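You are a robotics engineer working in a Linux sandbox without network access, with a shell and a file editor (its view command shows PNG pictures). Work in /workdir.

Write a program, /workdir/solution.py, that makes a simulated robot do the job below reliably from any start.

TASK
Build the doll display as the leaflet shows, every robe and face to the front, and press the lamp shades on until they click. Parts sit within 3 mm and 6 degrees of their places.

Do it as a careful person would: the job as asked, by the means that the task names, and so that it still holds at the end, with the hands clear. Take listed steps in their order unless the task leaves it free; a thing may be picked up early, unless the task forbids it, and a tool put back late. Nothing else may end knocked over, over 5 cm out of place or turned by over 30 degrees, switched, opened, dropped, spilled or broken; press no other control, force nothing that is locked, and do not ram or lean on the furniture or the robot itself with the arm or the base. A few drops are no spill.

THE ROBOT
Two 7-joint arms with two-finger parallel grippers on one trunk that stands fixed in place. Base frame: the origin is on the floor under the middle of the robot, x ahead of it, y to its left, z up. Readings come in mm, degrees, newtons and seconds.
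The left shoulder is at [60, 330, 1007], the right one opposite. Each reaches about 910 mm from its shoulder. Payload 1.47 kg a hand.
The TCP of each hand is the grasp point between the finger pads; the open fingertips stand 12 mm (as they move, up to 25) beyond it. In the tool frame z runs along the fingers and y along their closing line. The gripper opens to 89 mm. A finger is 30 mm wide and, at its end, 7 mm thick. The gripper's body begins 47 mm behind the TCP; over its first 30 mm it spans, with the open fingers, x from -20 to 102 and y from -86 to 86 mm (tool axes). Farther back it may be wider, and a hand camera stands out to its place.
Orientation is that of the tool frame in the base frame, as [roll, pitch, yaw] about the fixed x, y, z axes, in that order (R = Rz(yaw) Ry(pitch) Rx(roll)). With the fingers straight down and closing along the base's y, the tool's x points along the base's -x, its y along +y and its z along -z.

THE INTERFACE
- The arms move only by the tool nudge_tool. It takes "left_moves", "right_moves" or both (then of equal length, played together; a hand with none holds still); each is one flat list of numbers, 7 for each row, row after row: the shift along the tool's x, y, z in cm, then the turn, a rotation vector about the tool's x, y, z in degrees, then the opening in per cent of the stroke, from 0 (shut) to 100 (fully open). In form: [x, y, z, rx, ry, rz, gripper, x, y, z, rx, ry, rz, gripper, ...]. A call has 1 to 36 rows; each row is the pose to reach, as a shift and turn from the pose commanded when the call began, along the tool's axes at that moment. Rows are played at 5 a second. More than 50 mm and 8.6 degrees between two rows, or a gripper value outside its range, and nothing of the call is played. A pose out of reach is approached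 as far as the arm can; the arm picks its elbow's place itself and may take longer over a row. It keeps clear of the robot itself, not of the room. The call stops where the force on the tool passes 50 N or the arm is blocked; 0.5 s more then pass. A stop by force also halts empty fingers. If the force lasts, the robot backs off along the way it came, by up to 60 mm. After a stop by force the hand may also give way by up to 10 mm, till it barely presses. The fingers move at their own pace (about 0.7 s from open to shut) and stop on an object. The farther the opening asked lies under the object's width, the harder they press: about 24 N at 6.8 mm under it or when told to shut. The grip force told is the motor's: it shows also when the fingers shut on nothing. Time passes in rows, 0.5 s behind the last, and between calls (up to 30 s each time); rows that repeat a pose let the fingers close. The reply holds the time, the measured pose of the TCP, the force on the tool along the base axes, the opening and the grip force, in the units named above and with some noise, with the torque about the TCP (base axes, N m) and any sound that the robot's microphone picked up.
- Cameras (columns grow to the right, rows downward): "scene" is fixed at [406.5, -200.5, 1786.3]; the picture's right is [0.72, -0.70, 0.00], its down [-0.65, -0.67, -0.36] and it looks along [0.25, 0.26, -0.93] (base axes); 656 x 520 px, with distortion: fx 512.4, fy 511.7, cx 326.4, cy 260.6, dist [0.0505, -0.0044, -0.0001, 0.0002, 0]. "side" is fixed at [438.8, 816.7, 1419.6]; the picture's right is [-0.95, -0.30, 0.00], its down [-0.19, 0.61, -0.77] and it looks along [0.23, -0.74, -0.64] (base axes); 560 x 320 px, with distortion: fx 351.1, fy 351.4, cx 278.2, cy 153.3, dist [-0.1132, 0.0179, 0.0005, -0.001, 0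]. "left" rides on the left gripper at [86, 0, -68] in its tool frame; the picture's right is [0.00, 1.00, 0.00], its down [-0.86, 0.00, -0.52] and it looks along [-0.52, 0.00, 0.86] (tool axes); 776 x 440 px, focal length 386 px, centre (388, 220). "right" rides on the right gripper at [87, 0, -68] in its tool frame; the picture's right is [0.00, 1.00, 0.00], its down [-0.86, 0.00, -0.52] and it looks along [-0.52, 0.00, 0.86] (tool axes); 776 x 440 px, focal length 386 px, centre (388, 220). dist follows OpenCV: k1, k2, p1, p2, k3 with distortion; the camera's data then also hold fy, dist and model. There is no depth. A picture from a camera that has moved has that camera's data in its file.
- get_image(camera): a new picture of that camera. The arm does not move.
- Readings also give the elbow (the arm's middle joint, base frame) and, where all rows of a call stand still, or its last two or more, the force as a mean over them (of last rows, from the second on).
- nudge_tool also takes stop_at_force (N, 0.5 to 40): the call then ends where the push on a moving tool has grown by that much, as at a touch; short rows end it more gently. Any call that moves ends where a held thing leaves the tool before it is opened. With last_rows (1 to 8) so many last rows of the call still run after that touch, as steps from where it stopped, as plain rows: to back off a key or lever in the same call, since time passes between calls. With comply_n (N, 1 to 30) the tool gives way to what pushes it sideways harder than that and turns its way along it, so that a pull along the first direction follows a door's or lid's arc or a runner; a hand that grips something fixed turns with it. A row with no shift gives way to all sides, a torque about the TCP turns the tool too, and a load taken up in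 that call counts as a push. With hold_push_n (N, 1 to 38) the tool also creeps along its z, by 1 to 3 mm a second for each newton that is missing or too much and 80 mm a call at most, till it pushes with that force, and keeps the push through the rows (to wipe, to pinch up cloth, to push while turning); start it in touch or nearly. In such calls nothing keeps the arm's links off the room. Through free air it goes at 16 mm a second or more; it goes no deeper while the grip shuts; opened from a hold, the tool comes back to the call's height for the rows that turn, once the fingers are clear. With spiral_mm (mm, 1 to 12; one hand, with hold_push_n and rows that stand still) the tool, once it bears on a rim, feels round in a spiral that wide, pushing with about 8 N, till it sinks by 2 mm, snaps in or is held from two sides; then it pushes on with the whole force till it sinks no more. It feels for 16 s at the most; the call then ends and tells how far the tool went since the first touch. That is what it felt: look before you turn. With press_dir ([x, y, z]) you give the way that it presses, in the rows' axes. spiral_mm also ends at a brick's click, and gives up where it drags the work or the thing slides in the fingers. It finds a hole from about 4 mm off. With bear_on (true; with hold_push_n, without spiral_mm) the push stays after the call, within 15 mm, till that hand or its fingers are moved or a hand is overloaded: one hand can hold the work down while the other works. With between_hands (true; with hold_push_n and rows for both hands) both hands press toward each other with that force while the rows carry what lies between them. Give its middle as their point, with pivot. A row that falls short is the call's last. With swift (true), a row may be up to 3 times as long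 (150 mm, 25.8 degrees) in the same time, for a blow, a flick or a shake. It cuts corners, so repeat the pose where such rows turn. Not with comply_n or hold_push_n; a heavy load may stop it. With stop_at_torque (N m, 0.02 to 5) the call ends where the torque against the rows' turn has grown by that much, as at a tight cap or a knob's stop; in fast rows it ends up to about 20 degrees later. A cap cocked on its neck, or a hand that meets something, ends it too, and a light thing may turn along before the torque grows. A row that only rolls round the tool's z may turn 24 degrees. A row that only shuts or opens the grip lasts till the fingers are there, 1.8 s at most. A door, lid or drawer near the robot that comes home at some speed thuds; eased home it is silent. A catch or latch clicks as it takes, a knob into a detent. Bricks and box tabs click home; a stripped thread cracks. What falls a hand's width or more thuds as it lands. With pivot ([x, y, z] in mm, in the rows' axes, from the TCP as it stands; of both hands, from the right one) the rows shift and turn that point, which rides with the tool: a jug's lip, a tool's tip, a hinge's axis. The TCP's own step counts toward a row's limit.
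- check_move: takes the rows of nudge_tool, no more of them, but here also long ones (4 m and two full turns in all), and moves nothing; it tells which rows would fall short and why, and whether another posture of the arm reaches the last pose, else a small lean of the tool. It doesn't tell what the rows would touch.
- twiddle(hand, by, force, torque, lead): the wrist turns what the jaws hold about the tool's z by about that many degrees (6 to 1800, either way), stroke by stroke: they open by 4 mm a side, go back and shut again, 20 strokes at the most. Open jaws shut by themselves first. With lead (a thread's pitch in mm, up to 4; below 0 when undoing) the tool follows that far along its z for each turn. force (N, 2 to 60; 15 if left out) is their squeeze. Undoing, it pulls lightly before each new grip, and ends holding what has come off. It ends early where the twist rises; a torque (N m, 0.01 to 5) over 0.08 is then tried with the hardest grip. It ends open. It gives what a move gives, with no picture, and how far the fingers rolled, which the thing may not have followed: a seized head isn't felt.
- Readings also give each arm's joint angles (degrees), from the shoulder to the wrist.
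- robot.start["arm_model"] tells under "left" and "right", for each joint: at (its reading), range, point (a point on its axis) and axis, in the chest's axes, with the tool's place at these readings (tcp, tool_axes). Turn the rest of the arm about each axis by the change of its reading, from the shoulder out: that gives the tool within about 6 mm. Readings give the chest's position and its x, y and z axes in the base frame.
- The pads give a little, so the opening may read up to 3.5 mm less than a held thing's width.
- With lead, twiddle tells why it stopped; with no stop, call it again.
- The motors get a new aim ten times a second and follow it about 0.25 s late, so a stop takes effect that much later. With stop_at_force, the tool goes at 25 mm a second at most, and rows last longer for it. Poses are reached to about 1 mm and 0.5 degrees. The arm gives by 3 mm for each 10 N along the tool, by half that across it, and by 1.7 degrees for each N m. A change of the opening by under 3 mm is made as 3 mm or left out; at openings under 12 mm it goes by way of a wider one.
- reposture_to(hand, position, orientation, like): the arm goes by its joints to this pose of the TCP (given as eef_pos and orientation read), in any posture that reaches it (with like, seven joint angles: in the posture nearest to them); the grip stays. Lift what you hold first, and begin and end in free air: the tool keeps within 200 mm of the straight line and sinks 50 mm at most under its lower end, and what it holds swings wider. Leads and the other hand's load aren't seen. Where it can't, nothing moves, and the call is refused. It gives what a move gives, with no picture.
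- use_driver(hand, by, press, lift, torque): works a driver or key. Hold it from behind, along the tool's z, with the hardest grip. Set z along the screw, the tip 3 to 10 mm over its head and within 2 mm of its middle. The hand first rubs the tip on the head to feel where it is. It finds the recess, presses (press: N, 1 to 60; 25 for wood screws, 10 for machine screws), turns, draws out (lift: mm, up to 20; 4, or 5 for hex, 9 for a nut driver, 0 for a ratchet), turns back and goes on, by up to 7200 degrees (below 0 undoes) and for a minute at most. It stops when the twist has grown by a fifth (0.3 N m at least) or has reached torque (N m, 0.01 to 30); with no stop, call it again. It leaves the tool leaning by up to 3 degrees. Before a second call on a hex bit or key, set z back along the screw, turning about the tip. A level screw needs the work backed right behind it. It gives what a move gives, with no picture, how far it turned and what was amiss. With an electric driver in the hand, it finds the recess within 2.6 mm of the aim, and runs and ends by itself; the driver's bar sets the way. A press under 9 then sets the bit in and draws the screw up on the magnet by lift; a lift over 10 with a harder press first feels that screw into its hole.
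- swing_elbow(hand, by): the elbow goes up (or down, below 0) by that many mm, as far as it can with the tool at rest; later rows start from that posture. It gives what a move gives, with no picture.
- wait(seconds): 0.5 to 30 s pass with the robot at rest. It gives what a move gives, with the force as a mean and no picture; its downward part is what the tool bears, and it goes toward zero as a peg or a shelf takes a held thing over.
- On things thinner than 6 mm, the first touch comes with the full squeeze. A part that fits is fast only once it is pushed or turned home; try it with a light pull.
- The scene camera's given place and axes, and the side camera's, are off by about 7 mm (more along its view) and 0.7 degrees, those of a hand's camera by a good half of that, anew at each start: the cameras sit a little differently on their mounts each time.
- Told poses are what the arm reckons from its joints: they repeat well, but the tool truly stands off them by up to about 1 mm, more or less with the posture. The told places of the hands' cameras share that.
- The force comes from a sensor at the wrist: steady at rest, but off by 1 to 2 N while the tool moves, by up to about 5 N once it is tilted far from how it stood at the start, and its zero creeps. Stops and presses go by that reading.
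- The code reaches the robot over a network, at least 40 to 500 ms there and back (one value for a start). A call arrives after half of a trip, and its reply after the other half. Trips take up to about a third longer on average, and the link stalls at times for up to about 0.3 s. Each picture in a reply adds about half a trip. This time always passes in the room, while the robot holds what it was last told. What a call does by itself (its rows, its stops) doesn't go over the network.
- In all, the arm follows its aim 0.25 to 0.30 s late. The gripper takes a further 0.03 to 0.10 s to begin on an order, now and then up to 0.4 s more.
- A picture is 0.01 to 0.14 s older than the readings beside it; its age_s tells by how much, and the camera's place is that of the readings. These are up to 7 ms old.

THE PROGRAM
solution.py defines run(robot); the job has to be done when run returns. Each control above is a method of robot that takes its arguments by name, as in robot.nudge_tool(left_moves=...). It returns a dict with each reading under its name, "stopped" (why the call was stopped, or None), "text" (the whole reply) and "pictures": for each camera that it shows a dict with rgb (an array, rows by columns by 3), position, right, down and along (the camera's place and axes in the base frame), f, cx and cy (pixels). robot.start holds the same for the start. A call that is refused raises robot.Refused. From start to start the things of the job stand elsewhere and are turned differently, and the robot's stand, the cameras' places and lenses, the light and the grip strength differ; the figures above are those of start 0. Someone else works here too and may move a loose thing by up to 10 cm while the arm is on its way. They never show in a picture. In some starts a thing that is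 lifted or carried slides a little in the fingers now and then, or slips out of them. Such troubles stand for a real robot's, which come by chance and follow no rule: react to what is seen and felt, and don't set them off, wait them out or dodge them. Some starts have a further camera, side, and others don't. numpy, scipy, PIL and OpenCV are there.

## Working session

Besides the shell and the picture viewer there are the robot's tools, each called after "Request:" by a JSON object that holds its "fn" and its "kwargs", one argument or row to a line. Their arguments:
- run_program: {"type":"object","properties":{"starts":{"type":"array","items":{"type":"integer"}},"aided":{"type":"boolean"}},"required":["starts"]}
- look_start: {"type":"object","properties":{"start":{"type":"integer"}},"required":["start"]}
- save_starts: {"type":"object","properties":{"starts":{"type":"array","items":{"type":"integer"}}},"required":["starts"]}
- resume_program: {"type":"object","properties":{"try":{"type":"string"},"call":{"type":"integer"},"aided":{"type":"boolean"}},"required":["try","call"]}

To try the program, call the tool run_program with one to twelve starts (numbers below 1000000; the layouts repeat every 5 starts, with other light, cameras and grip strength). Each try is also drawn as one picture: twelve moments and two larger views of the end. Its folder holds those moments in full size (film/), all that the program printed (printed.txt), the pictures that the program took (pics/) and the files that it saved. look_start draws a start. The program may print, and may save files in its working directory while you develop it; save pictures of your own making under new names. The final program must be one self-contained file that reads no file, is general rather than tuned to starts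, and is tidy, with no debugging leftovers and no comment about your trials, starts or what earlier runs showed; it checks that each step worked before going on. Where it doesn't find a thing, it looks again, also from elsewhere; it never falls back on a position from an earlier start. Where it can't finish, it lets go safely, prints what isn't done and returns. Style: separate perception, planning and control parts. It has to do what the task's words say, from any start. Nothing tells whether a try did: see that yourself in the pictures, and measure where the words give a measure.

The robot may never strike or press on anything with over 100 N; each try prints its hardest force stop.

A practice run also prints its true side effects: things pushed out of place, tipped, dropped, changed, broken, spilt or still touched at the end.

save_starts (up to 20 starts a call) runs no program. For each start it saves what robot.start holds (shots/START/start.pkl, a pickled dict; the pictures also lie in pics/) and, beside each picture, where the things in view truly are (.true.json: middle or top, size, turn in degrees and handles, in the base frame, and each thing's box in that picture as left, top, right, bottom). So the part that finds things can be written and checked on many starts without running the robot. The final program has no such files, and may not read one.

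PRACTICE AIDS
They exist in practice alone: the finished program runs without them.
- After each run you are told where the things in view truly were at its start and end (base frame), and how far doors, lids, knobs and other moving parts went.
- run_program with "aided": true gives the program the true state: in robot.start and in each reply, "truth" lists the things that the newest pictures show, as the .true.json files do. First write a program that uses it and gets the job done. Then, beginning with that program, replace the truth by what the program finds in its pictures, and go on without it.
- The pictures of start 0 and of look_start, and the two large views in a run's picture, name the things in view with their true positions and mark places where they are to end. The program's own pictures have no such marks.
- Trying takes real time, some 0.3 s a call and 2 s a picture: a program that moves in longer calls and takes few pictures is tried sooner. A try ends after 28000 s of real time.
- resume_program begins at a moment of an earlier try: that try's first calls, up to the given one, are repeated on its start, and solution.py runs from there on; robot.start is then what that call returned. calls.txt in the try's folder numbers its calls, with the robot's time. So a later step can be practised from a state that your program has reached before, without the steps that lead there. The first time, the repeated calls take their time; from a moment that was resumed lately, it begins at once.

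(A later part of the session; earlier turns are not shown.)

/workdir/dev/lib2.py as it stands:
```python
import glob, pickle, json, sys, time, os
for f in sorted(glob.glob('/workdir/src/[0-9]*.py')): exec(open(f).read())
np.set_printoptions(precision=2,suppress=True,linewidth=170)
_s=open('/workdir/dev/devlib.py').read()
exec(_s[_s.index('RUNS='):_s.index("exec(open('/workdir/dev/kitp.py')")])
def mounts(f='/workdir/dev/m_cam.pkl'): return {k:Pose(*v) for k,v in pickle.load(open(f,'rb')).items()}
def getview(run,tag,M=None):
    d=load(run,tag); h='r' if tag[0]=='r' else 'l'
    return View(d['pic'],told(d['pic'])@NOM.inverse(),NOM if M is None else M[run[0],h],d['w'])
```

```bash
cd /workdir && cat dev/g.sh; for s in 96 94 91; do echo "#### $s"; awk '/===== middle leaf 1/{f=1} f' runs/045_start$s/log.txt | grep -v "look" | head -34 | cut -c1-230; done
```

```text
#!/bin/bash
# g.sh run name : the story of one thing
grep -nE "(DROP|plan|PLACED|find|PRINT|RECOVERED|=====|FAILED) $2" runs/$1/log.txt | sed -E 's/\[ *[0-9]+ +[0-9]+ (c[0-9]+)\] */\1 /; s/  +/ /g; s/\[ /[/g; s/ grip .*PINCH/ PINCH/; s/ grip .*//' | awk '!(/plan/ && p==$2){print} {p=$2}' | tail -n +2 | cut -c1-${W:-120} | head -${3:-30}
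#### 96
[ 545  539 c348] ===== middle leaf 1
[ 546  539 c348]   plan middle leaf left (-86,53) (2,57) dais [797.9  51.3 754. ] -177.7 grip [  1.4  -0.  155.6] [180. -50. 180.] 
[ 550  547 c354]   fit middle leaf  [83] OK 0.95/299 d [ 0.2 -0.5  0.1] [0.  0.5 0.3] at [705.8 304.8 746.1] [ 0.   3.3 94.1] 
[ 551  550 c357]   fit middle leaf  [84] OK 0.96/321 d [0.1 0.  0. ] [0.  0.1 0. ] at [705.9 304.8 746. ] [ 0.   3.5 94.2] 
[ 553  553 c359]    fingers 0 w86.2 [705.2 315.1 901.4] F [0.  0.9 0.3]
[ 555  556 c360]   lifted [ 0.3  1.1 -0.2]
[ 555  556 c361]   fit middle leaf held [85] OK 0.96/352 d [ 0.1 -0.6  0.3] [-0.  -0.1  0.1] at [705.6 304.5 768.3] [ 0.1  0.1 94.3] 
[ 555  556 c361]   plan middle leaf left (-86,50) (2,56) dais [797.9  51.3 754. ] -177.7 grip [  1.6  -0.1 155.8] [-180.   -49.5 -179.9] 
[ 559  562 c364]   fit middle leaf held [86] OK 0.93/336 d [-3.2  1.2 -0.7] [-0.5 -1.2  0. ] at [754.8  51.3 904.9] [  -0.8    6.2 -177.7] 
[ 560  562 c364]   fit dais  [86] OK 1.00/73 d [ 0.1 -0.1  0. ] [-0. -0.  0.] at [729.7  48.5 740. ] [-0.  -0.   2.3] 
[ 560  562 c364]   plan middle leaf left (2,57) (2,58) dais [798.   51.2 754. ] -177.7 grip [  1.6  -0.1 156.1] [ 179.2  -50.6 -179.3] 
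[ 566  570 c368]   fit middle leaf held [87] OK 0.92/335 d [-4.9  0.4 -0.7] [-0.2 -2.1 -0. ] at [793.1  52.3 764.8] [  -0.5    4.8 -177.8] 
[ 566  570 c368]   fit dais  [86, 87] OK 0.99/100 d [-0.2 -0.1 -0.3] [0. 0. 0.] at [729.5  48.4 739.7] [0.  0.  2.3] 
[ 566  570 c368]   plan middle leaf left (2,58) (2,60) dais [797.8  51.1 754. ] -177.7 grip [  2.4  -0.1 156.2] [ 178.9  -52.8 -179. ] 
[ 566  570 c368]   insert middle leaf goal [776.3  50.4 908.7] sink 8.0
[ 569  575 c370]    nudge l 10 {'stop_at_force': 6} [775.8  49.1 913.7] F [-0.2 -0.2  0.1]  w86.2 stopped in row 10 (left hand): FORCE; the commanded pose now lies on the row's line, as far along as the tool got
[ 571  576 c371]   inserted, tool-goal [-0.5 -1.2 13.3] F [-0.5 -0.1 -1.1]
[ 571  576 c371]   plan middle leaf left (2,60) (2,60) dais [797.8  51.1 754. ] -177.7 grip [  2.4  -0.1 156.2] [ 178.9  -52.8 -179. ] 
[ 573  579 c374]   fit middle leaf held [88] OK 0.87/314 d [-0.  -0.  -0.1] [ 0. -0. -0.] at [758.5  50.  905.2] [  -0.     7.2 -177.6] 
[ 573  579 c374]   fit dais  [88] OK 1.00/39 d [0.1 0.  0. ] [0. 0. 0.] at [729.7  48.4 740. ] [0.  0.  2.3] 
[ 573  579 c374]   plan middle leaf left (2,60) (2,60) dais [797.9  51.2 754. ] -177.7 grip [  2.5  -0.1 156.3] [ 178.9  -52.8 -179. ] 
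[ 579  588 c378]   fit middle leaf held [89] OK 0.92/329 d [-3.9 -1.2 -1.1] [ 0.4 -1.5 -0. ] at [793.3  49.  764.1] [   0.5    5.2 -177.6] 
[ 579  588 c378]   fit dais  [88, 89] OK 0.86/54 d [-0.  0. -0.] [0. 0. 0.] at [729.6  48.5 740. ] [0.  0.  2.3] 
[ 579  588 c378]   plan middle leaf left (2,59) (2,61) dais [797.9  51.2 754. ] -177.7 grip [  2.5  -0.1 156.9] [ 179.5  -54.3 -179.5] 
[ 579  588 c378]   insert middle leaf goal [776.3  50.5 909.4] sink 8.0
[ 583  592 c380]    nudge l 10 {'stop_at_force': 6} [776.2  49.7 912.4] F [-1.3 -0.1  2.9]  w86.2 
[ 583  592 c380]   inserted, tool-goal [-0.1 -0.8  3. ] F [-1.3 -0.1  2.9]
[ 584  594 c381]    fingers 88.8 w88.9 [776.   50.  909.4] F [-0.1  0.  -0.6]
[ 585  595 c383]   fit middle leaf  [90] FAIL 0.34/106 d [-0.  0. -0.] [0.  4.7 0. ] at [797.6  51.2 746. ] [   0.     4.7 -177.5] 
[ 585  595 c383]   fit middle leaf  [90] FAIL 0.34/106 d [-0.  0. -0.] [0.  4.7 0. ] at [797.6  51.2 746. ] [   0.     4.7 -177.5] 
[ 585  595 c383] PRINT middle leaf: the middle leaf isn't where it was
[ 586  597 c384]    fingers 88.8 w88.9 [776.1  50.1 935.4] F [-0.1 -0.3 -1. ]
[ 586  598 c385]    nudge l 2 {'stop_at_force': 8} [776.1  50.1 935.4] F [-0.3 -0.3 -1. ]  w88.9 
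[ 587  599 c386]    fingers 44 w44.5 [ 449.5 -399.9 1079.9] F [-0.2 -0.2 -0.5]
#### 94
[ 547  551 c344] ===== middle leaf 1
[ 548  551 c344]   plan middle leaf left (-89,53) (5,57) dais [801.5  68.3 754. ] -175.1 grip [  1.4  -0.  155.6] [180. -50. 180.] 
[ 552  559 c350]   fit middle leaf  [81] OK 0.98/245 d [0.2 1.4 0.8] [-0.  -0.2  0. ] at [724.4 322.  746.8] [ 0.   2.6 91.5] 
[ 554  563 c353]   fit middle leaf  [82] OK 0.97/366 d [0. 0. 0.] [0.  0.  0.1] at [724.4 322.  746. ] [ 0.   2.6 91.5] 
[ 555  566 c355]    fingers 0 w86.0 [724.5 330.3 901.5] F [-0.6  0.1  0.3]
[ 557  569 c356]   lifted [-0.2 -0.1 -0.1]
[ 558  569 c357]   fit middle leaf held [83] OK 0.97/359 d [ 0.5 -1.  -0.2] [-0.  0. -0.] at [724.7 322.2 767.9] [-0.  -0.3 91.5] 
[ 558  569 c357]   plan middle leaf left (-89,50) (5,57) dais [801.5  68.3 754. ] -175.1 grip [  2.2   0.2 155.9] [ 179.9  -50.3 -180. ] 
[ 562  575 c360]   fit middle leaf held [84] OK 0.98/351 d [ 0.1 -0.2 -1.2] [-0. -0. -0.] at [761.6  64.1 903.9] [  -0.     7.2 -175.1] 
[ 562  575 c360]   fit dais  [84] OK 0.77/76 d [-1.7  0.3 -0.5] [0. 0. 0.] at [731.7  62.8 739.5] [0.  0.  4.9] 
[ 562  575 c360]   plan middle leaf left (5,57) (5,57) dais [799.8  68.6 754. ] -175.1 grip [  2.2  -0.1 157.1] [ 179.9  -50.3 -180. ] 
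[ 569  584 c364]   fit middle leaf held [85] OK 0.97/345 d [-5.4 -0.4 -0.6] [-0.  -2.3 -0.2] at [795.2  68.9 765. ] [  -0.1    4.9 -175.2] 
[ 569  584 c364]   fit dais  [84, 85] OK 0.95/96 d [ 0.1  0.  -0. ] [ 0. -0.  0.] at [731.8  62.8 740. ] [ 0.  -0.   4.9] 
[ 569  584 c364]   plan middle leaf left (5,57) (5,59) dais [799.9  68.7 754. ] -175.1 grip [  3.1  -0.1 157. ] [ 179.9  -52.6 -179.8] 
[ 569  584 c364]   insert middle leaf goal [780.5  67.1 909.8] sink 8.0
[ 572  588 c366]    nudge l 9 {'stop_at_force': 6} [780.2  66.9 913.3] F [-1.5  1.   3.3]  w86.0 
[ 573  590 c367]   inserted, tool-goal [ 0.  -0.2  8. ] F [-0.7  0.4 -0.7]
[ 573  590 c367]   plan middle leaf left (5,58) (5,59) dais [799.9  68.7 754. ] -175.1 grip [  3.1  -0.1 157. ] [ 179.9  -52.6 -179.8] 
[ 577  595 c370]    SWING WITH LOAD
[ 579  597 c373]   fit middle leaf held [86] OK 0.91/321 d [1.1 0.1 0. ] [0.  0.4 0. ] at [760.8  64.8 905. ] [   0.1    6.3 -174.8] 
[ 579  597 c373]   fit dais  [86] OK 1.00/60 d [ 0.2  0.  -0. ] [-0.  0.  0.] at [732.   62.8 740. ] [-0.   0.   4.9] 
[ 579  597 c373]   plan middle leaf left (5,59) (5,58) dais [800.1  68.7 754. ] -175.1 grip [  3.2  -0.1 157.1] [ 179.9  -52.2 -179.8] 
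[ 585  606 c377]   fit middle leaf held [87] OK 0.91/322 d [ 0.2 -0.  -0. ] [0.  0.1 0. ] at [800.7  68.1 766.2] [   0.1    6.3 -175.2] 
[ 585  606 c377]   fit dais  [86, 87] OK 0.95/75 d [-0. -0. -0.] [-0.  0.  0.] at [732.   62.8 740. ] [-0.  0.  5.] 
[ 585  606 c377]   plan middle leaf left (5,58) (5,58) dais [800.1  68.7 754. ] -175.0 grip [  3.2  -0.1 157.1] [ 179.9  -52.1 -179.8] 
[ 585  606 c377]   insert middle leaf goal [780.5  67.1 909.9] sink 8.0
[ 588  611 c379]    nudge l 10 {'stop_at_force': 6} [781.2  67.  913.9] F [-0.4 -0.1  3.2]  w86.0 
[ 590  612 c380]   inserted, tool-goal [-0.2  0.6  7.6] F [-0.8  0.  -0.9]
[ 590  612 c380]   plan middle leaf left (5,58) (5,58) dais [800.1  68.7 754. ] -175.0 grip [  3.2  -0.1 157.1] [ 179.9  -52.1 -179.8] 
[ 593  615 c383]   fit middle leaf held [88] OK 0.91/319 d [-0.1 -0.1 -0.1] [ 0. -0. -0.] at [760.6  65.  905.8] [   0.1    6.3 -174.9] 
[ 593  615 c383]   fit dais  [88] OK 1.00/61 d [ 0.1  0.1 -0. ] [ 0.  0. -0.] at [732.1  62.9 740. ] [0. 0. 5.] 
[ 593  615 c383]   plan middle leaf left (5,59) (5,58) dais [800.2  68.8 754. ] -175.0 grip [  3.2  -0.1 157.2] [ 179.9  -52.2 -179.8] 
[ 599  624 c387]   fit middle leaf held [89] OK 0.90/317 d [ 0.2 -0.  -0. ] [0.  0.1 0. ] at [801.4  68.3 766.1] [   0.2    6.4 -175. ] 
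[ 600  624 c387]   fit dais  [88, 89] OK 1.00/80 d [-0.1  0.  -0. ] [0. 0. 0.] at [732.1  62.9 740. ] [0. 0. 5.] 
#### 91
[ 575  662 c364] ===== middle leaf 1
[ 576  662 c364]   plan middle leaf left (-86,53) (2,57) dais [797.7  51.5 754. ] -178.0 grip [  1.4  -0.  155.6] [180. -50. 180.] 
[ 578  666 c367] REFUSED reposture_to it found no way there; nothing moved
[ 581  674 c372]   fit middle leaf  [85] OK 0.97/219 d [-0.2  0.2  0. ] [-0.   0.2 -0. ] at [705.5 305.  746. ] [-0.   3.2 94.2] 
[ 584  678 c375]   fit middle leaf  [86] OK 0.98/328 d [0.1 0.  0. ] [ 0.  0. -0.] at [705.6 305.  746. ] [-0.   3.2 94.2] 
[ 585  682 c377]    fingers 0 w86.0 [705.2 315.6 901.8] F [-0.1 -0.8  1.9]
[ 587  685 c378]   lifted [ 0.5 -1.1 -1. ]
[ 588  685 c379]   fit middle leaf held [87] OK 0.98/319 d [-0.  -0.3 -0.1] [ 0. -0. -0.] at [705.4 305.8 767.1] [-0.1 -0.4 94.1] 
[ 588  685 c379]   plan middle leaf left (-86,50) (2,57) dais [797.7  51.5 754. ] -178.0 grip [  2.   -0.3 156.3] [-179.9  -50.   179.9] 
[ 592  692 c382]   fit middle leaf held [88] OK 0.97/314 d [-0.  -0.  -0.3] [ 0. -0. -0.] at [758.5  50.5 903.3] [  -0.1    6.9 -177.8] 
[ 593  692 c382]   fit dais  [88] OK 0.84/61 d [-0.2 -0.1  0. ] [-0.  -0.   0.1] at [729.3  49.  740. ] [-0.  -0.   2.1] 
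[ 593  692 c382]   plan middle leaf left (2,57) (2,57) dais [797.5  51.5 754. ] -177.9 grip [  2.   -0.4 156.5] [-179.9  -50.   179.9] 
[ 600  703 c386]   fit middle leaf held [89] OK 0.91/289 d [-5.6 -0.  -1.6] [ 0.  -2.4  0. ] at [791.6  51.4 764.2] [  -0.1    4.5 -177.7] 
[ 600  703 c386]   fit dais  [88, 89] OK 0.89/83 d [-0.1 -0.1 -0. ] [-0.  -0.   0.1] at [729.2  48.9 740. ] [-0.  -0.   2.2] 
[ 600  703 c386]   plan middle leaf left (2,57) (2,58) dais [797.4  51.5 754. ] -177.8 grip [  2.8  -0.1 157.5] [-179.9  -52.4  179.9] 
[ 600  703 c386]   insert middle leaf goal [778.1  50.9 910.3] sink 8.0
[ 603  708 c388]    nudge l 10 {'stop_at_force': 6} [778.4  50.6 914.2] F [-0.5 -0.3  3.8]  w86.0 
[ 605  710 c389]   inserted, tool-goal [-0.   0.1  8.2] F [ 0.4 -0.7 -1.7]
[ 605  710 c389]   plan middle leaf left (2,58) (2,58) dais [797.4  51.5 754. ] -177.8 grip [  2.8  -0.1 157.5] [-179.9  -52.4  179.9] 
[ 608  713 c392]   fit middle leaf held [90] OK 0.95/307 d [-0.1 -0.  -0.1] [ 0. -0. -0.] at [758.3  49.9 905.2] [  -0.1    6.3 -178.2] 
[ 608  713 c392]   fit dais  [90] OK 1.00/54 d [-0.1 -0.   0. ] [-0. -0.  0.] at [729.1  48.9 740. ] [-0.  -0.   2.2] 
[ 608  713 c392]   plan middle leaf left (2,59) (2,59) dais [797.3  51.5 754. ] -177.8 grip [  2.9  -0.1 157.5] [-179.9  -52.4  179.9] 
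[ 614  723 c396]   fit middle leaf held [91] OK 0.90/289 d [ 0.1 -0.  -0. ] [ 0.   0.  -0.1] at [797.2  51.5 766.4] [  -0.2    7.1 -178.2] 
[ 614  723 c396]   fit dais  [90, 91] OK 0.88/64 d [-0.1 -0.   0. ] [-0. -0.  0.] at [729.   48.8 740. ] [-0.  -0.   2.3] 
[ 614  723 c396]   plan middle leaf left (2,60) (2,59) dais [797.2  51.5 754. ] -177.7 grip [  2.9  -0.2 157.6] [-179.9  -52.4  180. ] 
[ 614  723 c396]   insert middle leaf goal [775.1  50.8 910. ] sink 8.0
[ 618  728 c398]    nudge l 10 {'stop_at_force': 6} [775.4  51.  914. ] F [-1.   0.1  3.8]  w86.0 
[ 620  730 c399]   inserted, tool-goal [0.3 0.5 7.8] F [ 0.5 -0.7 -1.5]
[ 620  730 c399]   plan middle leaf left (2,60) (2,59) dais [797.2  51.5 754. ] -177.7 grip [  2.9  -0.2 157.6] [-179.9  -52.4  180. ] 
[ 623  733 c402]   fit middle leaf held [92] OK 0.92/297 d [-0.1 -0.  -0. ] [ 0. -0. -0.] at [756.5  49.7 904.9] [   0.1    6.7 -178.1] 
[ 623  733 c402]   fit dais  [92] OK 0.98/54 d [ 0.  -0.1  0. ] [ 0. -0.  0.] at [729.   48.8 740. ] [ 0.  -0.   2.3] 
[ 623  733 c402]   plan middle leaf left (2,59) (2,59) dais [797.2  51.5 754. ] -177.7 grip [  2.9  -0.2 157.6] [-179.9  -52.4  180. ] 
[ 629  743 c406]   fit middle leaf held [93] OK 0.90/289 d [-0.8 -0.  -0.1] [ 0.  -0.3  0. ] at [796.2  50.2 765.6] [   0.2    6.7 -178. ] 
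[ 629  743 c406]   fit dais  [92, 93] OK 0.98/54 d [ 0.  -0.1  0. ] [ 0. -0.  0.] at [729.   48.7 740. ] [ 0.  -0.   2.3] 
```

```bash
cd /workdir && awk '/===== blue body 1/{f=1} f' runs/045_start95/log.txt | grep -E "blue|====" | head -40 | cut -c1-230; cat src/4_scene.py
```

```text
[ 199  122 c77] ===== blue body 1
[ 199  122 c77]   plan blue body right (15,45) (15,45) step [742.2 105.1 800. ] -2.7 grip [-4.5 -1.5 28.3] [180. -45.  18.] 
[ 207  132 c83]   fit blue body  [19] FAIL 0.00/0 d [-0. -0. -0.] [ 0. -0.  0.] at [ 821.6 -134.4  740. ] [ 0.  -0.  -3.4] 
[ 207  132 c83]   fit blue body  [19] FAIL 0.00/0 d [-0. -0. -0.] [ 0. -0.  0.] at [ 821.6 -134.4  740. ] [ 0.  -0.  -3.4] 
[ 207  132 c83] PRINT blue body: the blue body isn't where it was
[ 288  215 c161]   find blue body False
[ 294  215 c161] ===== blue body 2
[ 294  215 c161]   plan blue body right (33,35) (34,35) step [741.1 105.3 800. ] -2.4 grip [-1.5 -1.1 28.8] [180. -35.  36.] 
[ 302  236 c164]   fit blue body  [36] FAIL 0.00/0 d [-0.  0.  0.] [ 0. -0.  0.] at [ 821.6 -134.4  740. ] [  0.   -0.  -91.4] 
[ 302  236 c164]   fit blue body  [36] FAIL 0.00/0 d [-0.  0.  0.] [ 0. -0.  0.] at [ 821.6 -134.4  740. ] [  0.   -0.  -91.4] 
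[ 302  236 c164] PRINT blue body: the blue body isn't where it was
[ 360  315 c238]   find blue body False
[ 368  315 c238] ===== blue body 3
[ 368  315 c238]   plan blue body right (-19,40) (70,40) step [741.1 105.2 800. ] -2.3 grip [-1.  -3.2 28.6] [180. -40.  72.] 
[ 377  341 c241]   fit blue body  [53] FAIL 0.00/0 d [ 0. -0. -0.] [-0.  0. -0.] at [ 821.7 -134.4  740. ] [ -0.    0.  -91.4] 
[ 378  341 c241]   fit blue body  [53] FAIL 0.00/0 d [ 0. -0. -0.] [-0.  0. -0.] at [ 821.7 -134.4  740. ] [ -0.    0.  -91.4] 
[ 378  341 c241] PRINT blue body: the blue body isn't where it was
[ 438  424 c317]   find blue body False
[ 446  424 c317] ===== blue body 4
[ 446  424 c317]   plan blue body right (-19,40) (70,40) step [741.  105.4 800. ] -2.2 grip [-1.  -3.2 28.6] [180. -40.  72.] 
[ 456  449 c320]   fit blue body  [70] FAIL 0.00/1 d [-0. -0. -0.] [0. 0. 0.] at [ 821.6 -134.4  740. ] [  0.    0.  -91.4] 
[ 456  449 c320]   fit blue body  [70] FAIL 0.00/1 d [-0. -0. -0.] [0. 0. 0.] at [ 821.6 -134.4  740. ] [  0.    0.  -91.4] 
[ 456  449 c320] PRINT blue body: the blue body isn't where it was
[ 514  534 c398]   find blue body False
[ 521  534 c398] ===== blue body 5
[ 521  534 c398]   plan blue body right (-19,40) (70,40) step [740.9 105.4 800. ] -2.2 grip [-1.  -3.2 28.6] [180. -40.  72.] 
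[ 530  559 c401]   fit blue body  [87] FAIL 0.00/0 d [ 0. -0. -0.] [-0.  0.  0.] at [ 821.6 -134.4  740. ] [ -0.    0.  -91.4] 
[ 530  559 c401]   fit blue body  [87] FAIL 0.00/0 d [ 0. -0. -0.] [-0.  0.  0.] at [ 821.6 -134.4  740. ] [ -0.    0.  -91.4] 
[ 530  559 c401] PRINT blue body: the blue body isn't where it was
[ 586  641 c475]   find blue body False
[ 594  641 c475] ===== blue body 6
[ 594  641 c475]   plan blue body right (-37,35) (52,35) step [741.1 105.3 800. ] -2.2 grip [-1.1 -1.5 28.8] [180. -35.  54.] 
[ 602  666 c478]   fit blue body  [104] FAIL 0.00/0 d [0. 0. 0.] [-0. -0.  0.] at [ 821.6 -134.4  740. ] [ -0.   -0.  -91.4] 
[ 603  666 c478]   fit blue body  [104] FAIL 0.00/0 d [0. 0. 0.] [-0. -0.  0.] at [ 821.6 -134.4  740. ] [ -0.   -0.  -91.4] 
[ 603  666 c478] PRINT blue body: the blue body isn't where it was
[ 661  750 c554]   find blue body False
[ 668  750 c554] ===== blue body 7
[ 668  750 c554]   plan blue body right (-19,40) (70,40) step [741.  105.4 800. ] -2.3 grip [-1.  -3.2 28.6] [180. -40.  72.] 
[ 676  774 c557]   fit blue body  [121] FAIL 0.00/0 d [ 0.  0. -0.] [-0. -0. -0.] at [ 821.6 -134.4  740. ] [ -0.   -0.  -91.4] 
[ 677  774 c557]   fit blue body  [121] FAIL 0.00/0 d [ 0.  0. -0.] [-0. -0. -0.] at [ 821.6 -134.4  740. ] [ -0.   -0.  -91.4] 
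def located(base, local):
    """The pose in the room of one that is given relative to a base."""
    return local if base is None else base.pose @ local


def foot_first(pose, point):
    """A fallen leaf's pose. Its ends look alike, but it comes down on its foot, so that is the one nearer under where it fell from."""
    upended = pose @ Pose(153.8 * UP, rotation('xyz', 180, 0, 0))
    return min(pose, upended, key=lambda pose: np.hypot(*(pose.p - point)[:2]) + 3 * pose.p[2])


class Thing:
    """A thing in the room. Its pose is kept relative to its base: a thing that bears it, an arm, or None for the floor."""

    def __init__(self, name, kind, holder=None, support=None, seat=None):
        self.name, self.kind, self.shape = name, kind, kind.shape
        self.holder, self.support, self.seat = holder, support, seat
        self.base, self.local, self.seated, self.clicked = None, None, False, False
        self.origin = None  # the base and the pose on it from which it was last lifted
        self.missed = None  # where it should have been, while it hasn't been seen again from close by

    @property
    def known(self):
        return self.local is not None and (not isinstance(self.base, Thing) or self.base.known)

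    @property
    def held(self):
        return self.base is not None and not isinstance(self.base, Thing)

    @property
    def pose(self):
        return located(self.base, self.local)

    @property
    def source(self):
        """Its pose where it last rested."""
        return located(*self.origin) if self.held else self.pose

    @property
    def middle(self):
        return self.pose(self.shape.centre)

    @property
    def top(self):
        return self.pose(self.shape.points)[:, 2].max()

    @property
    def root(self):
        return self.base.root if isinstance(self.base, Thing) else self

    @property
    def home(self):
        """Where the leaflet wants it. It faces halfway between its support's front and the display's."""
        base, front = self.support.pose, self.support.root.pose.yaw
        return Pose.upright(base(self.seat), front + wrap(base.yaw - front) / 2 * (self.support.kind.symmetry == 1))

    @property
    def turn(self):
        """How far it is turned from the leaflet's way."""
        return 0 if self.kind.symmetry == SPINS else wrap(self.pose.yaw - self.home.yaw, 360 / self.kind.symmetry)

    @property
    def entered(self):
        """Whether it sticks in its seat, all the way or not."""
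        if not (self.known and self.support and self.base is self.support):
            return False
        off = self.local.p - self.seat
        return np.hypot(*off[:2]) < 3 and off[2] < self.kind.entry - 3 and self.pose.tilt < 10

    @property
    def done(self):
        fast = self.clicked or self.kind is not SHADE
        return self.entered and self.seated and fast and abs(self.turn) < 3 and self.pose.tilt < UPRIGHT

    def put(self, pose, base):
        self.base, self.local, self.seated = base, pose if base is None else base.pose.inverse() @ pose, False

    def miss(self):
        """Notes that it isn't where it should be. If it has left the fingers, its place is unknown."""
        self.missed, self.seated = self.middle if self.missed is None else self.missed, False
        if self.held:
            self.base = self.local = None

    def seat_near(self, pose):
        """The nearest place at which it could stand properly on its base."""
        if self.base is None:
            return np.array([*pose.p[:2], TABLE])
        seats = [self.seat] if self.base is self.support else [hole.p for hole in self.base.kind.holes]
        return min(self.base.pose(seats), key=lambda seat: np.linalg.norm(seat - pose.p))

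    def seen_at(self, pose):
        """Takes a measured pose. If it stands properly its height is known, and what bears it must have moved along."""
        self.put(pose, self.base)
        if self.held or pose.tilt > 3 + self.kind.play:
            return
        off = pose.p - self.seat_near(pose)
        if abs(off[2]) > 3.5 or np.hypot(*off[:2]) > 8:
            return
        tip = np.clip(-np.degrees(pose.R[2, 0]), -self.kind.play, self.kind.play)
        pose = Pose(pose.p, rotation('ZY', pose.yaw, tip))
        if self.base:
            period = 360 / self.kind.symmetry
            turn = wrap(pose.yaw - self.base.pose.yaw, period)
            if self.base is self.support:
                pose = pose @ Pose.upright((0, 0, 0), self.base.pose.yaw + turn - pose.yaw)
            root = self.root
            root.local = root.local.shifted(off * (1, 1, 0)).turned(turn * (self.kind is STEP) * UP, pose.p)
        self.put(pose.shifted(-off[2] * UP), self.base)
        self.seated = True

    def rests_on(self, other):
        return isinstance(self.base, Thing) and (self.base is other or self.base.rests_on(other))


class Scene:
    """Where the things are, as far as the pictures have shown."""
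    # The share of its edges that a thing has to show: where it is expected, elsewhere, and to end a search.
    FAIR, GOOD, SURE = 0.5, 0.6, 0.7

    def __init__(self):
        self.things = {name: Thing(name, kind) for name, kind in FIXTURES.items()}
        holes = {name: iter(kind.holes) for name, kind in FIXTURES.items()}
        for name, kind, holder, support, seat in LEAFLET:
            thing = self.things[name] = Thing(name, kind, self.things.get(holder), self.things[support], seat)
            if holder:
                thing.base, thing.local = thing.holder, next(holes[holder])
        self.dais, self.parts = self.things['dais'], [self.things[name] for name, *_ in LEAFLET]

    def bodies(self, without=None, bearing=True):
        """The shapes and poses of the known things at rest, less one of them and, unless bearing, what it bears."""
        return [(thing.shape, thing.pose) for thing in self.things.values()
                if thing.known and not thing.root.held and thing is not without and (bearing or not thing.rests_on(without))]

    def held_by(self, arm):
        return next((thing for thing in self.parts if thing.base is arm), None)

    def free_holes(self, thing):
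        """The poses in a thing's holder at which no other thing stands."""
        taken = [other.pose.p for other in self.parts if other.known and other.base is thing.holder and other is not thing]
        holes = [thing.holder.pose @ hole for hole in thing.holder.kind.holes]
        return [hole for hole in holes if all(np.linalg.norm(p - hole.p) > 15 for p in taken)]

    def stack(self, thing):
        """A thing and all that it bears."""
        return [other for other in self.things.values() if other is thing or (other.known and other.rests_on(thing))]

    def load(self, thing, pose=Pose()):
        """A thing's shape and those of all that it bears, each with its pose."""
        return [(thing.shape, pose)] + [body for other in self.things.values() if other.base is thing and other.local
                                        for body in self.load(other, pose @ other.local)]

    @staticmethod
    def best_views(shape, pose, views, count=4):
        """The nearest views that have a shape at this pose in sight, all from the same hand."""
        middle = pose(shape.centre)
        views = [view for view in views if view.shows(middle, -0.7 * shape.radius if shape.radius > 45 else 5)]
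        views.sort(key=lambda view: np.linalg.norm(view.camera.p - middle))
        mount = max((view.mount for view in views), key=[view.mount for view in views[:count]].count, default=None)
        return [view for view in views if view.mount is mount][:count]

    def in_sight(self, thing, views):
        """Whether the views should show enough of a thing to tell where it is."""
        return sum(len(Outline(thing.shape, thing.pose, view, self.bodies(thing)).points) for view in views) > 30 * max(1, thing.shape.radius / 70)

    def fit(self, thing, shape, guess, views, reach=3., rise=1., lean=0.05, method=Fit):
        """A pose near a guess: within about reach sideways, rise upward and lean in degrees."""
        turn = min(10., np.degrees(reach / shape.radius))
        if guess.tilt > 8:
            return method(shape, guess, views, [reach] * 3 + [turn, turn, 3 * turn], self.bodies(thing), guess.R)
        slack = [reach, reach, rise, lean, max(lean, thing.kind.play), turn]
        return method(shape, guess, views, slack, self.bodies(thing), guess.R, (0, 0, 0))

    def accept(self, thing, fit, least=FAIR):
        shown = fit.score > least and fit.count >= 20
        if shown:
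            thing.seen_at(fit.pose)
        return shown

    def track(self, thing, views, least=FAIR, **slack):
        """Corrects a thing's pose by the views; tells whether they show it there."""
        return self.accept(thing, self.fit(thing, thing.shape, thing.pose, views, method=simplest_fit, **slack), least)

    def track_held(self, thing, view):
        """The same for a thing in the fingers. It may slide down in them, but it can't come nearer to the camera."""
        pivot = thing.pose.inverse()(view.tool.p + 8 * view.tool.R[:, 2]) * UP
        lean = 4 if thing.shape.radius < 45 else 1
        slack = [3, 1, 3, lean, 1.5 * lean, lean]
        before = thing.pose(pivot)
        shown = self.accept(thing, simplest_fit(thing.shape, thing.pose, [view], slack, (), view.tool.R, pivot))
        away = unit(before - view.camera.p)
        thing.put(thing.pose.shifted(max(0, (before - thing.pose(pivot)) @ away) * away), thing.base)
        return shown

    def respin(self, thing, views):
        """Finds out anew which way a small thing faces."""
        if thing.kind.symmetry < SPINS and thing.shape.radius < 45:
            thing.seen_at(best_spin(thing.shape, thing.pose, views, self.bodies(thing)))

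    def merit(self, thing, shape, pose, reach, views):
        """How well the views agree with a shape near a guess (0 to 1; a leaning pose counts less), and the pose at which they do."""
        views = self.best_views(shape, pose, views)
        if not views:
            return 0, pose
        pose = self.fit(thing, shape, pose, views, reach).pose
        if shape.marks and shape.radius < 45:
            pose = best_spin(shape, pose, views[:3], self.bodies(thing))
        fit = self.fit(thing, shape, pose, views, reach / 3)
        return fit.score * min(1., fit.count / 30) - 0.04 * (pose.tilt > 5), fit.pose

    def guesses(self, thing, shape, last, views):
        """Groups of (pose, base) at which a thing may be, each with how far it may be off; the likelier groups first."""
        if last:
            yield [last], 2.5
        if thing.holder and thing.holder.known:
            yield [(hole, thing.holder) for hole in self.free_holes(thing)], 2.5
        if thing.origin and thing.support.known:
            yield [(thing.home, thing.support)], 2.5
        known, rough = self.bodies(thing), 4 + shape.radius / 15
        ground = Terrain(known if thing.support else [])
        variants = [Pose.upright((0, 0, 0), 180)] if thing.support is None else [Pose((0, y, 0)) for y in (-25, 25) if thing.kind is STEP]
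        poses = [] if thing.holder else propose(shape, views, known, ground, False, thing.missed)
        yield [(pose @ variant, None) for pose in poses for variant in [Pose()] + variants], rough
        if thing.support:
            yield [(pose, None) for pose in propose(shape, views, known, ground, True, thing.missed)], rough

    def find(self, thing, views):
        """Looks for a thing where it was, then all over the views; tells whether it was found."""
        load = self.load(thing)
        shape = assembly(load) if len(load) > 1 else thing.shape
        if thing.known and not self.best_views(shape, thing.pose, views):
            return False
        last, thing.local = (thing.pose, thing.base) if thing.known else None, None
        found = [(self.GOOD, None, None)]
        for group, reach in self.guesses(thing, shape, last, views):
            found += [(*self.merit(thing, shape, pose, reach, views), base) for pose, base in group]
            merit, pose, base = max(found, key=lambda entry: entry[0])
            if merit > self.SURE and thing.missed is None and pose.tilt < 8:
                break
        if pose:
            thing.base = base
            thing.seen_at(foot_first(pose, thing.missed) if thing.kind is LEAF and thing.missed is not None else pose)
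        elif last:
            thing.put(*last)
        return pose is not None

    def confirm(self, thing, views):
        """Tells whether a thing clearly still stands where it stood. Its pose changes no more than the views demand."""
        views = self.best_views(thing.shape, thing.pose, views) if thing.seated else []
        if views:
            self.respin(thing, views[:3])
        return bool(views) and self.track(thing, views, self.SURE, reach=2.)

    def update(self, views):
        """Brings the things in sight up to date, but for the parts that are done."""
        for thing in self.things.values():
            if not (thing.root.held or thing.done or self.confirm(thing, views)):
                self.find(thing, views)
```

```bash
cd /workdir && grep -h -E "plan .*leaf|inserted" runs/045_start9{2,3}/log.txt | grep -A1 "leaf" | grep -v "^--" | cut -c1-150; cat dev/show.py | head -30; ls runs/045_start96/film
```

```text
[ 503  502 c277]   plan right leaf left (-91,42) (-1,45) dais [801.9 -25.7 746. ] 178.8 grip [ -1.7   0.  152.6] [180. -45. 180.] 
[ 535  549 c300]   inserted, tool-goal [ 0.3 -0.2 -0.7] F [0.8 0.4 0.7]
[ 549  571 c313]   plan left leaf left (89,37) (-1,40) dais [804.9 152.6 746. ] -1.2 grip [  2.5   0.  152.4] [180. -40.   0.] 
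[ 579  617 c335]   inserted, tool-goal [ 1.   0.3 -0.5] F [0.9 0.4 1. ]
[ 584  620 c338]   plan middle leaf left (89,42) (-1,52) dais [804.5  62.6 754. ] -1.4 grip [ -0.3   0.  155.5] [180. -45.   0.] 
[ 595  640 c351]   plan middle leaf left (89,45) (-1,52) dais [804.5  62.6 754. ] -1.4 grip [ -0.1   0.2 155.8] [179.8 -45.3   0.2] 
[ 600  647 c354]   plan middle leaf left (-2,53) (-1,52) dais [803.7  62.6 754. ] -1.4 grip [ -0.1   0.2 155.8] [179.8 -45.3   0.2] 
[ 608  657 c358]   plan middle leaf left (-2,52) (-1,51) dais [803.3  62.7 754. ] -1.4 grip [ -0.1   1.  155.8] [179.8 -45.3   0.2] 
[ 612  662 c360]   inserted, tool-goal [-0.3 -0.8 -0.3] F [ 0.2  0.1 -0.3]
[ 481  462 c276]   plan right leaf left (77,48) (-2,45) dais [790.5 -33.5 746. ] -2.2 grip [  1.7   0.  152.6] [180. -45.   0.] 
[ 510  506 c299]   inserted, tool-goal [-0.3 -0.4 -1.5] F [-0.1 -0.8  1.3]
[ 525  527 c312]   plan left leaf left (77,37) (-2,40) dais [798.1 146.4 746. ] -2.3 grip [  2.5   0.  152.4] [180. -40.   0.] 
[ 553  567 c331]   inserted, tool-goal [-0.1 -0.6 -0.3] F [ 0.7 -0.3  1.2]
[ 557  570 c334]   plan middle leaf left (77,47) (-2,57) dais [795.1  55.7 754. ] -2.5 grip [ -1.4   0.  155.6] [180. -50.   0.] 
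[ 566  587 c344]   plan middle leaf left (77,50) (-2,58) dais [795.1  55.7 754. ] -2.5 grip [ -1.6  -0.2 155.7] [179.4 -50.6   0.6] 
[ 570  592 c347]   plan middle leaf left (-2,58) (-2,58) dais [794.6  55.8 754. ] -2.6 grip [ -1.7  -0.2 155.9] [179.4 -50.6   0.7] 
[ 577  602 c351]   plan middle leaf left (-2,57) (-2,58) dais [794.4  56.  754. ] -2.6 grip [ -1.7  -0.2 156. ] [179.4 -50.7   0.7] 
[ 582  608 c354]   inserted, tool-goal [0.1 0.1 8.3] F [-0.6 -0.7  0.2]
[ 582  608 c354]   plan middle leaf left (-2,57) (-2,58) dais [794.4  56.  754. ] -2.6 grip [ -1.7  -0.2 156. ] [179.4 -50.7   0.7] 
[ 586  612 c357]   plan middle leaf left (-2,58) (-2,58) dais [793.6  56.1 754. ] -2.5 grip [ -0.9   0.2 156.7] [179.4 -50.9   0.7] 
[ 592  621 c361]   plan middle leaf left (-2,58) (-2,58) dais [793.6  56.1 754. ] -2.5 grip [ -1.7   0.2 156.9] [179.4 -50.9   0.6] 
[ 597  628 c364]   inserted, tool-goal [-0.4  0.   8.2] F [-0.3 -0.6  0. ]
[ 597  628 c364]   plan middle leaf left (-2,58) (-2,58) dais [793.6  56.1 754. ] -2.5 grip [ -1.7   0.2 156.9] [179.4 -50.9   0.6] 
[ 600  631 c367]   plan middle leaf left (-2,58) (-2,58) dais [794.1  56.2 754. ] -2.5 grip [ -0.9   0.3 156.9] [179.4 -50.9   0.6] 
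[ 607  640 c371]   plan middle leaf left (-2,58) (-2,58) dais [794.1  56.3 754. ] -2.5 grip [ -1.8   0.3 156.9] [179.4 -51.    0.6] 
[ 612  647 c374]   inserted, tool-goal [-0.2  0.3  8.4] F [-0.7 -0.8  0.2]
[ 612  647 c374]   plan middle leaf left (-2,58) (-2,58) dais [794.1  56.3 754. ] -2.5 grip [ -1.8   0.3 156.9] [179.4 -51.    0.6] 
[ 615  650 c377]   plan middle leaf left (-2,58) (-2,58) dais [794.6  57.7 754. ] -2.5 grip [ -1.8   0.3 157. ] [179.4 -51.    0.6] 
[ 621  659 c381]   plan middle leaf left (-2,58) (-2,58) dais [794.6  57.7 754. ] -2.4 grip [ -1.8   0.3 157. ] [179.4 -51.    0.6] 
[ 626  666 c384]   inserted, tool-goal [-0.9 -0.2  8.1] F [-0.5 -0.4  0.4]
[ 626  666 c384]   plan middle leaf left (-2,58) (-2,58) dais [794.6  57.7 754. ] -2.4 grip [ -1.8   0.3 157. ] [179.4 -51.    0.6] 
[ 629  668 c387]   plan middle leaf left (-2,58) (-2,58) dais [794.4  56.7 754. ] -2.5 grip [ -1.8   0.3 157. ] [179.4 -51.    0.6] 
[ 636  678 c391]   plan middle leaf left (-2,58) (-2,58) dais [794.3  56.7 754. ] -2.5 grip [ -1.8   0.3 157. ] [179.4 -51.    0.6] 
[ 640  683 c393]   inserted, tool-goal [ 0.3  0.1 -0.4] F [-0.8 -0.6  0.4]
# show.py run n[,n..] [scale] [cols]: views with the fits made on them ; n:name crops to that thing
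exec(open('/workdir/dev/lib2.py').read())
def rundir(r): return sorted(glob.glob(f'/workdir/runs/{r}*'))[0]
@lru_cache(None)
def _mount(run,h): return Pose(*pickle.load(open(f"{rundir(run)}/mount_{h}.pkl",'rb')))
def vload(run,n):
    d=pickle.load(open(f'{rundir(run)}/v{n:03d}.pkl','rb')); v=View(d['pic'],Pose(*d['tool']),_mount(run,d['hand']),d['w']); v.d=d; return v
def fits(run):
    f=open(rundir(run)+'/fits.pkl','rb'); L=[]
    while True:
        try: L.append(pickle.load(f))
        except EOFError: return L
def scene_of(v):
    sc=Scene()
    for t in sc.things.values(): t.local=None; t.base=None
    for n,(p,R,b) in v.d['state'].items(): sc.things[n].put(Pose(p,R),None)
    return sc
if __name__=='__main__':
    run=sys.argv[1]; F=fits(run); ims=[]; scale=float(sys.argv[3]) if len(sys.argv)>3 else 1; size=None
    for a in sys.argv[2].split(','):
        n,_,name=a.partition(':'); n=int(n); v=vload(run,n); sc=scene_of(v); it={}
        for nm,ns,p,R,s in F:
            if n in ns and name in nm and (nm not in it or ns[-1]==n): it[nm]=(Outline(sc.things[nm].shape,Pose(p,R),v,sc.bodies(sc.things[nm])),Pose(p,R))
        im=draw(v,list(it.values()),4 if name else scale,15 if name else None); size=size or (name and 500)
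        cv2.putText(im,a,(5,25),0,.8,(0,255,255),2); ims.append(im)
    mont(ims,int(sys.argv[4]) if len(sys.argv)>4 else 2,size=size or None)
00_0s.png
01_37s.png
02_104s.png
03_157s.png
04_218s.png
05_311s.png
06_390s.png
07_539s.png
08_740s.png
09_910s.png
10_1067s.png
11_1229s.png
```

```bash
cd /workdir && export OMP_NUM_THREADS=1; grep -n "def mont" -A12 dev/devlib.py | grep -i "imwrite\|def "; python3 dev/show.py 045_start94 84,85,86,87 1 2
```

```text
28:def mont(ims,cols,out='/tmp/a.png',size=None):
33-    cv2.imwrite(out,np.vstack([np.hstack(ims[i:i+cols]) for i in range(0,len(ims),cols)]))
36-def mounts(f='/workdir/dev/m_cam.pkl'): return {k:Pose(*v) for k,v in pickle.load(open(f,'rb')).items()}
37-def getview(run,tag,M):
```

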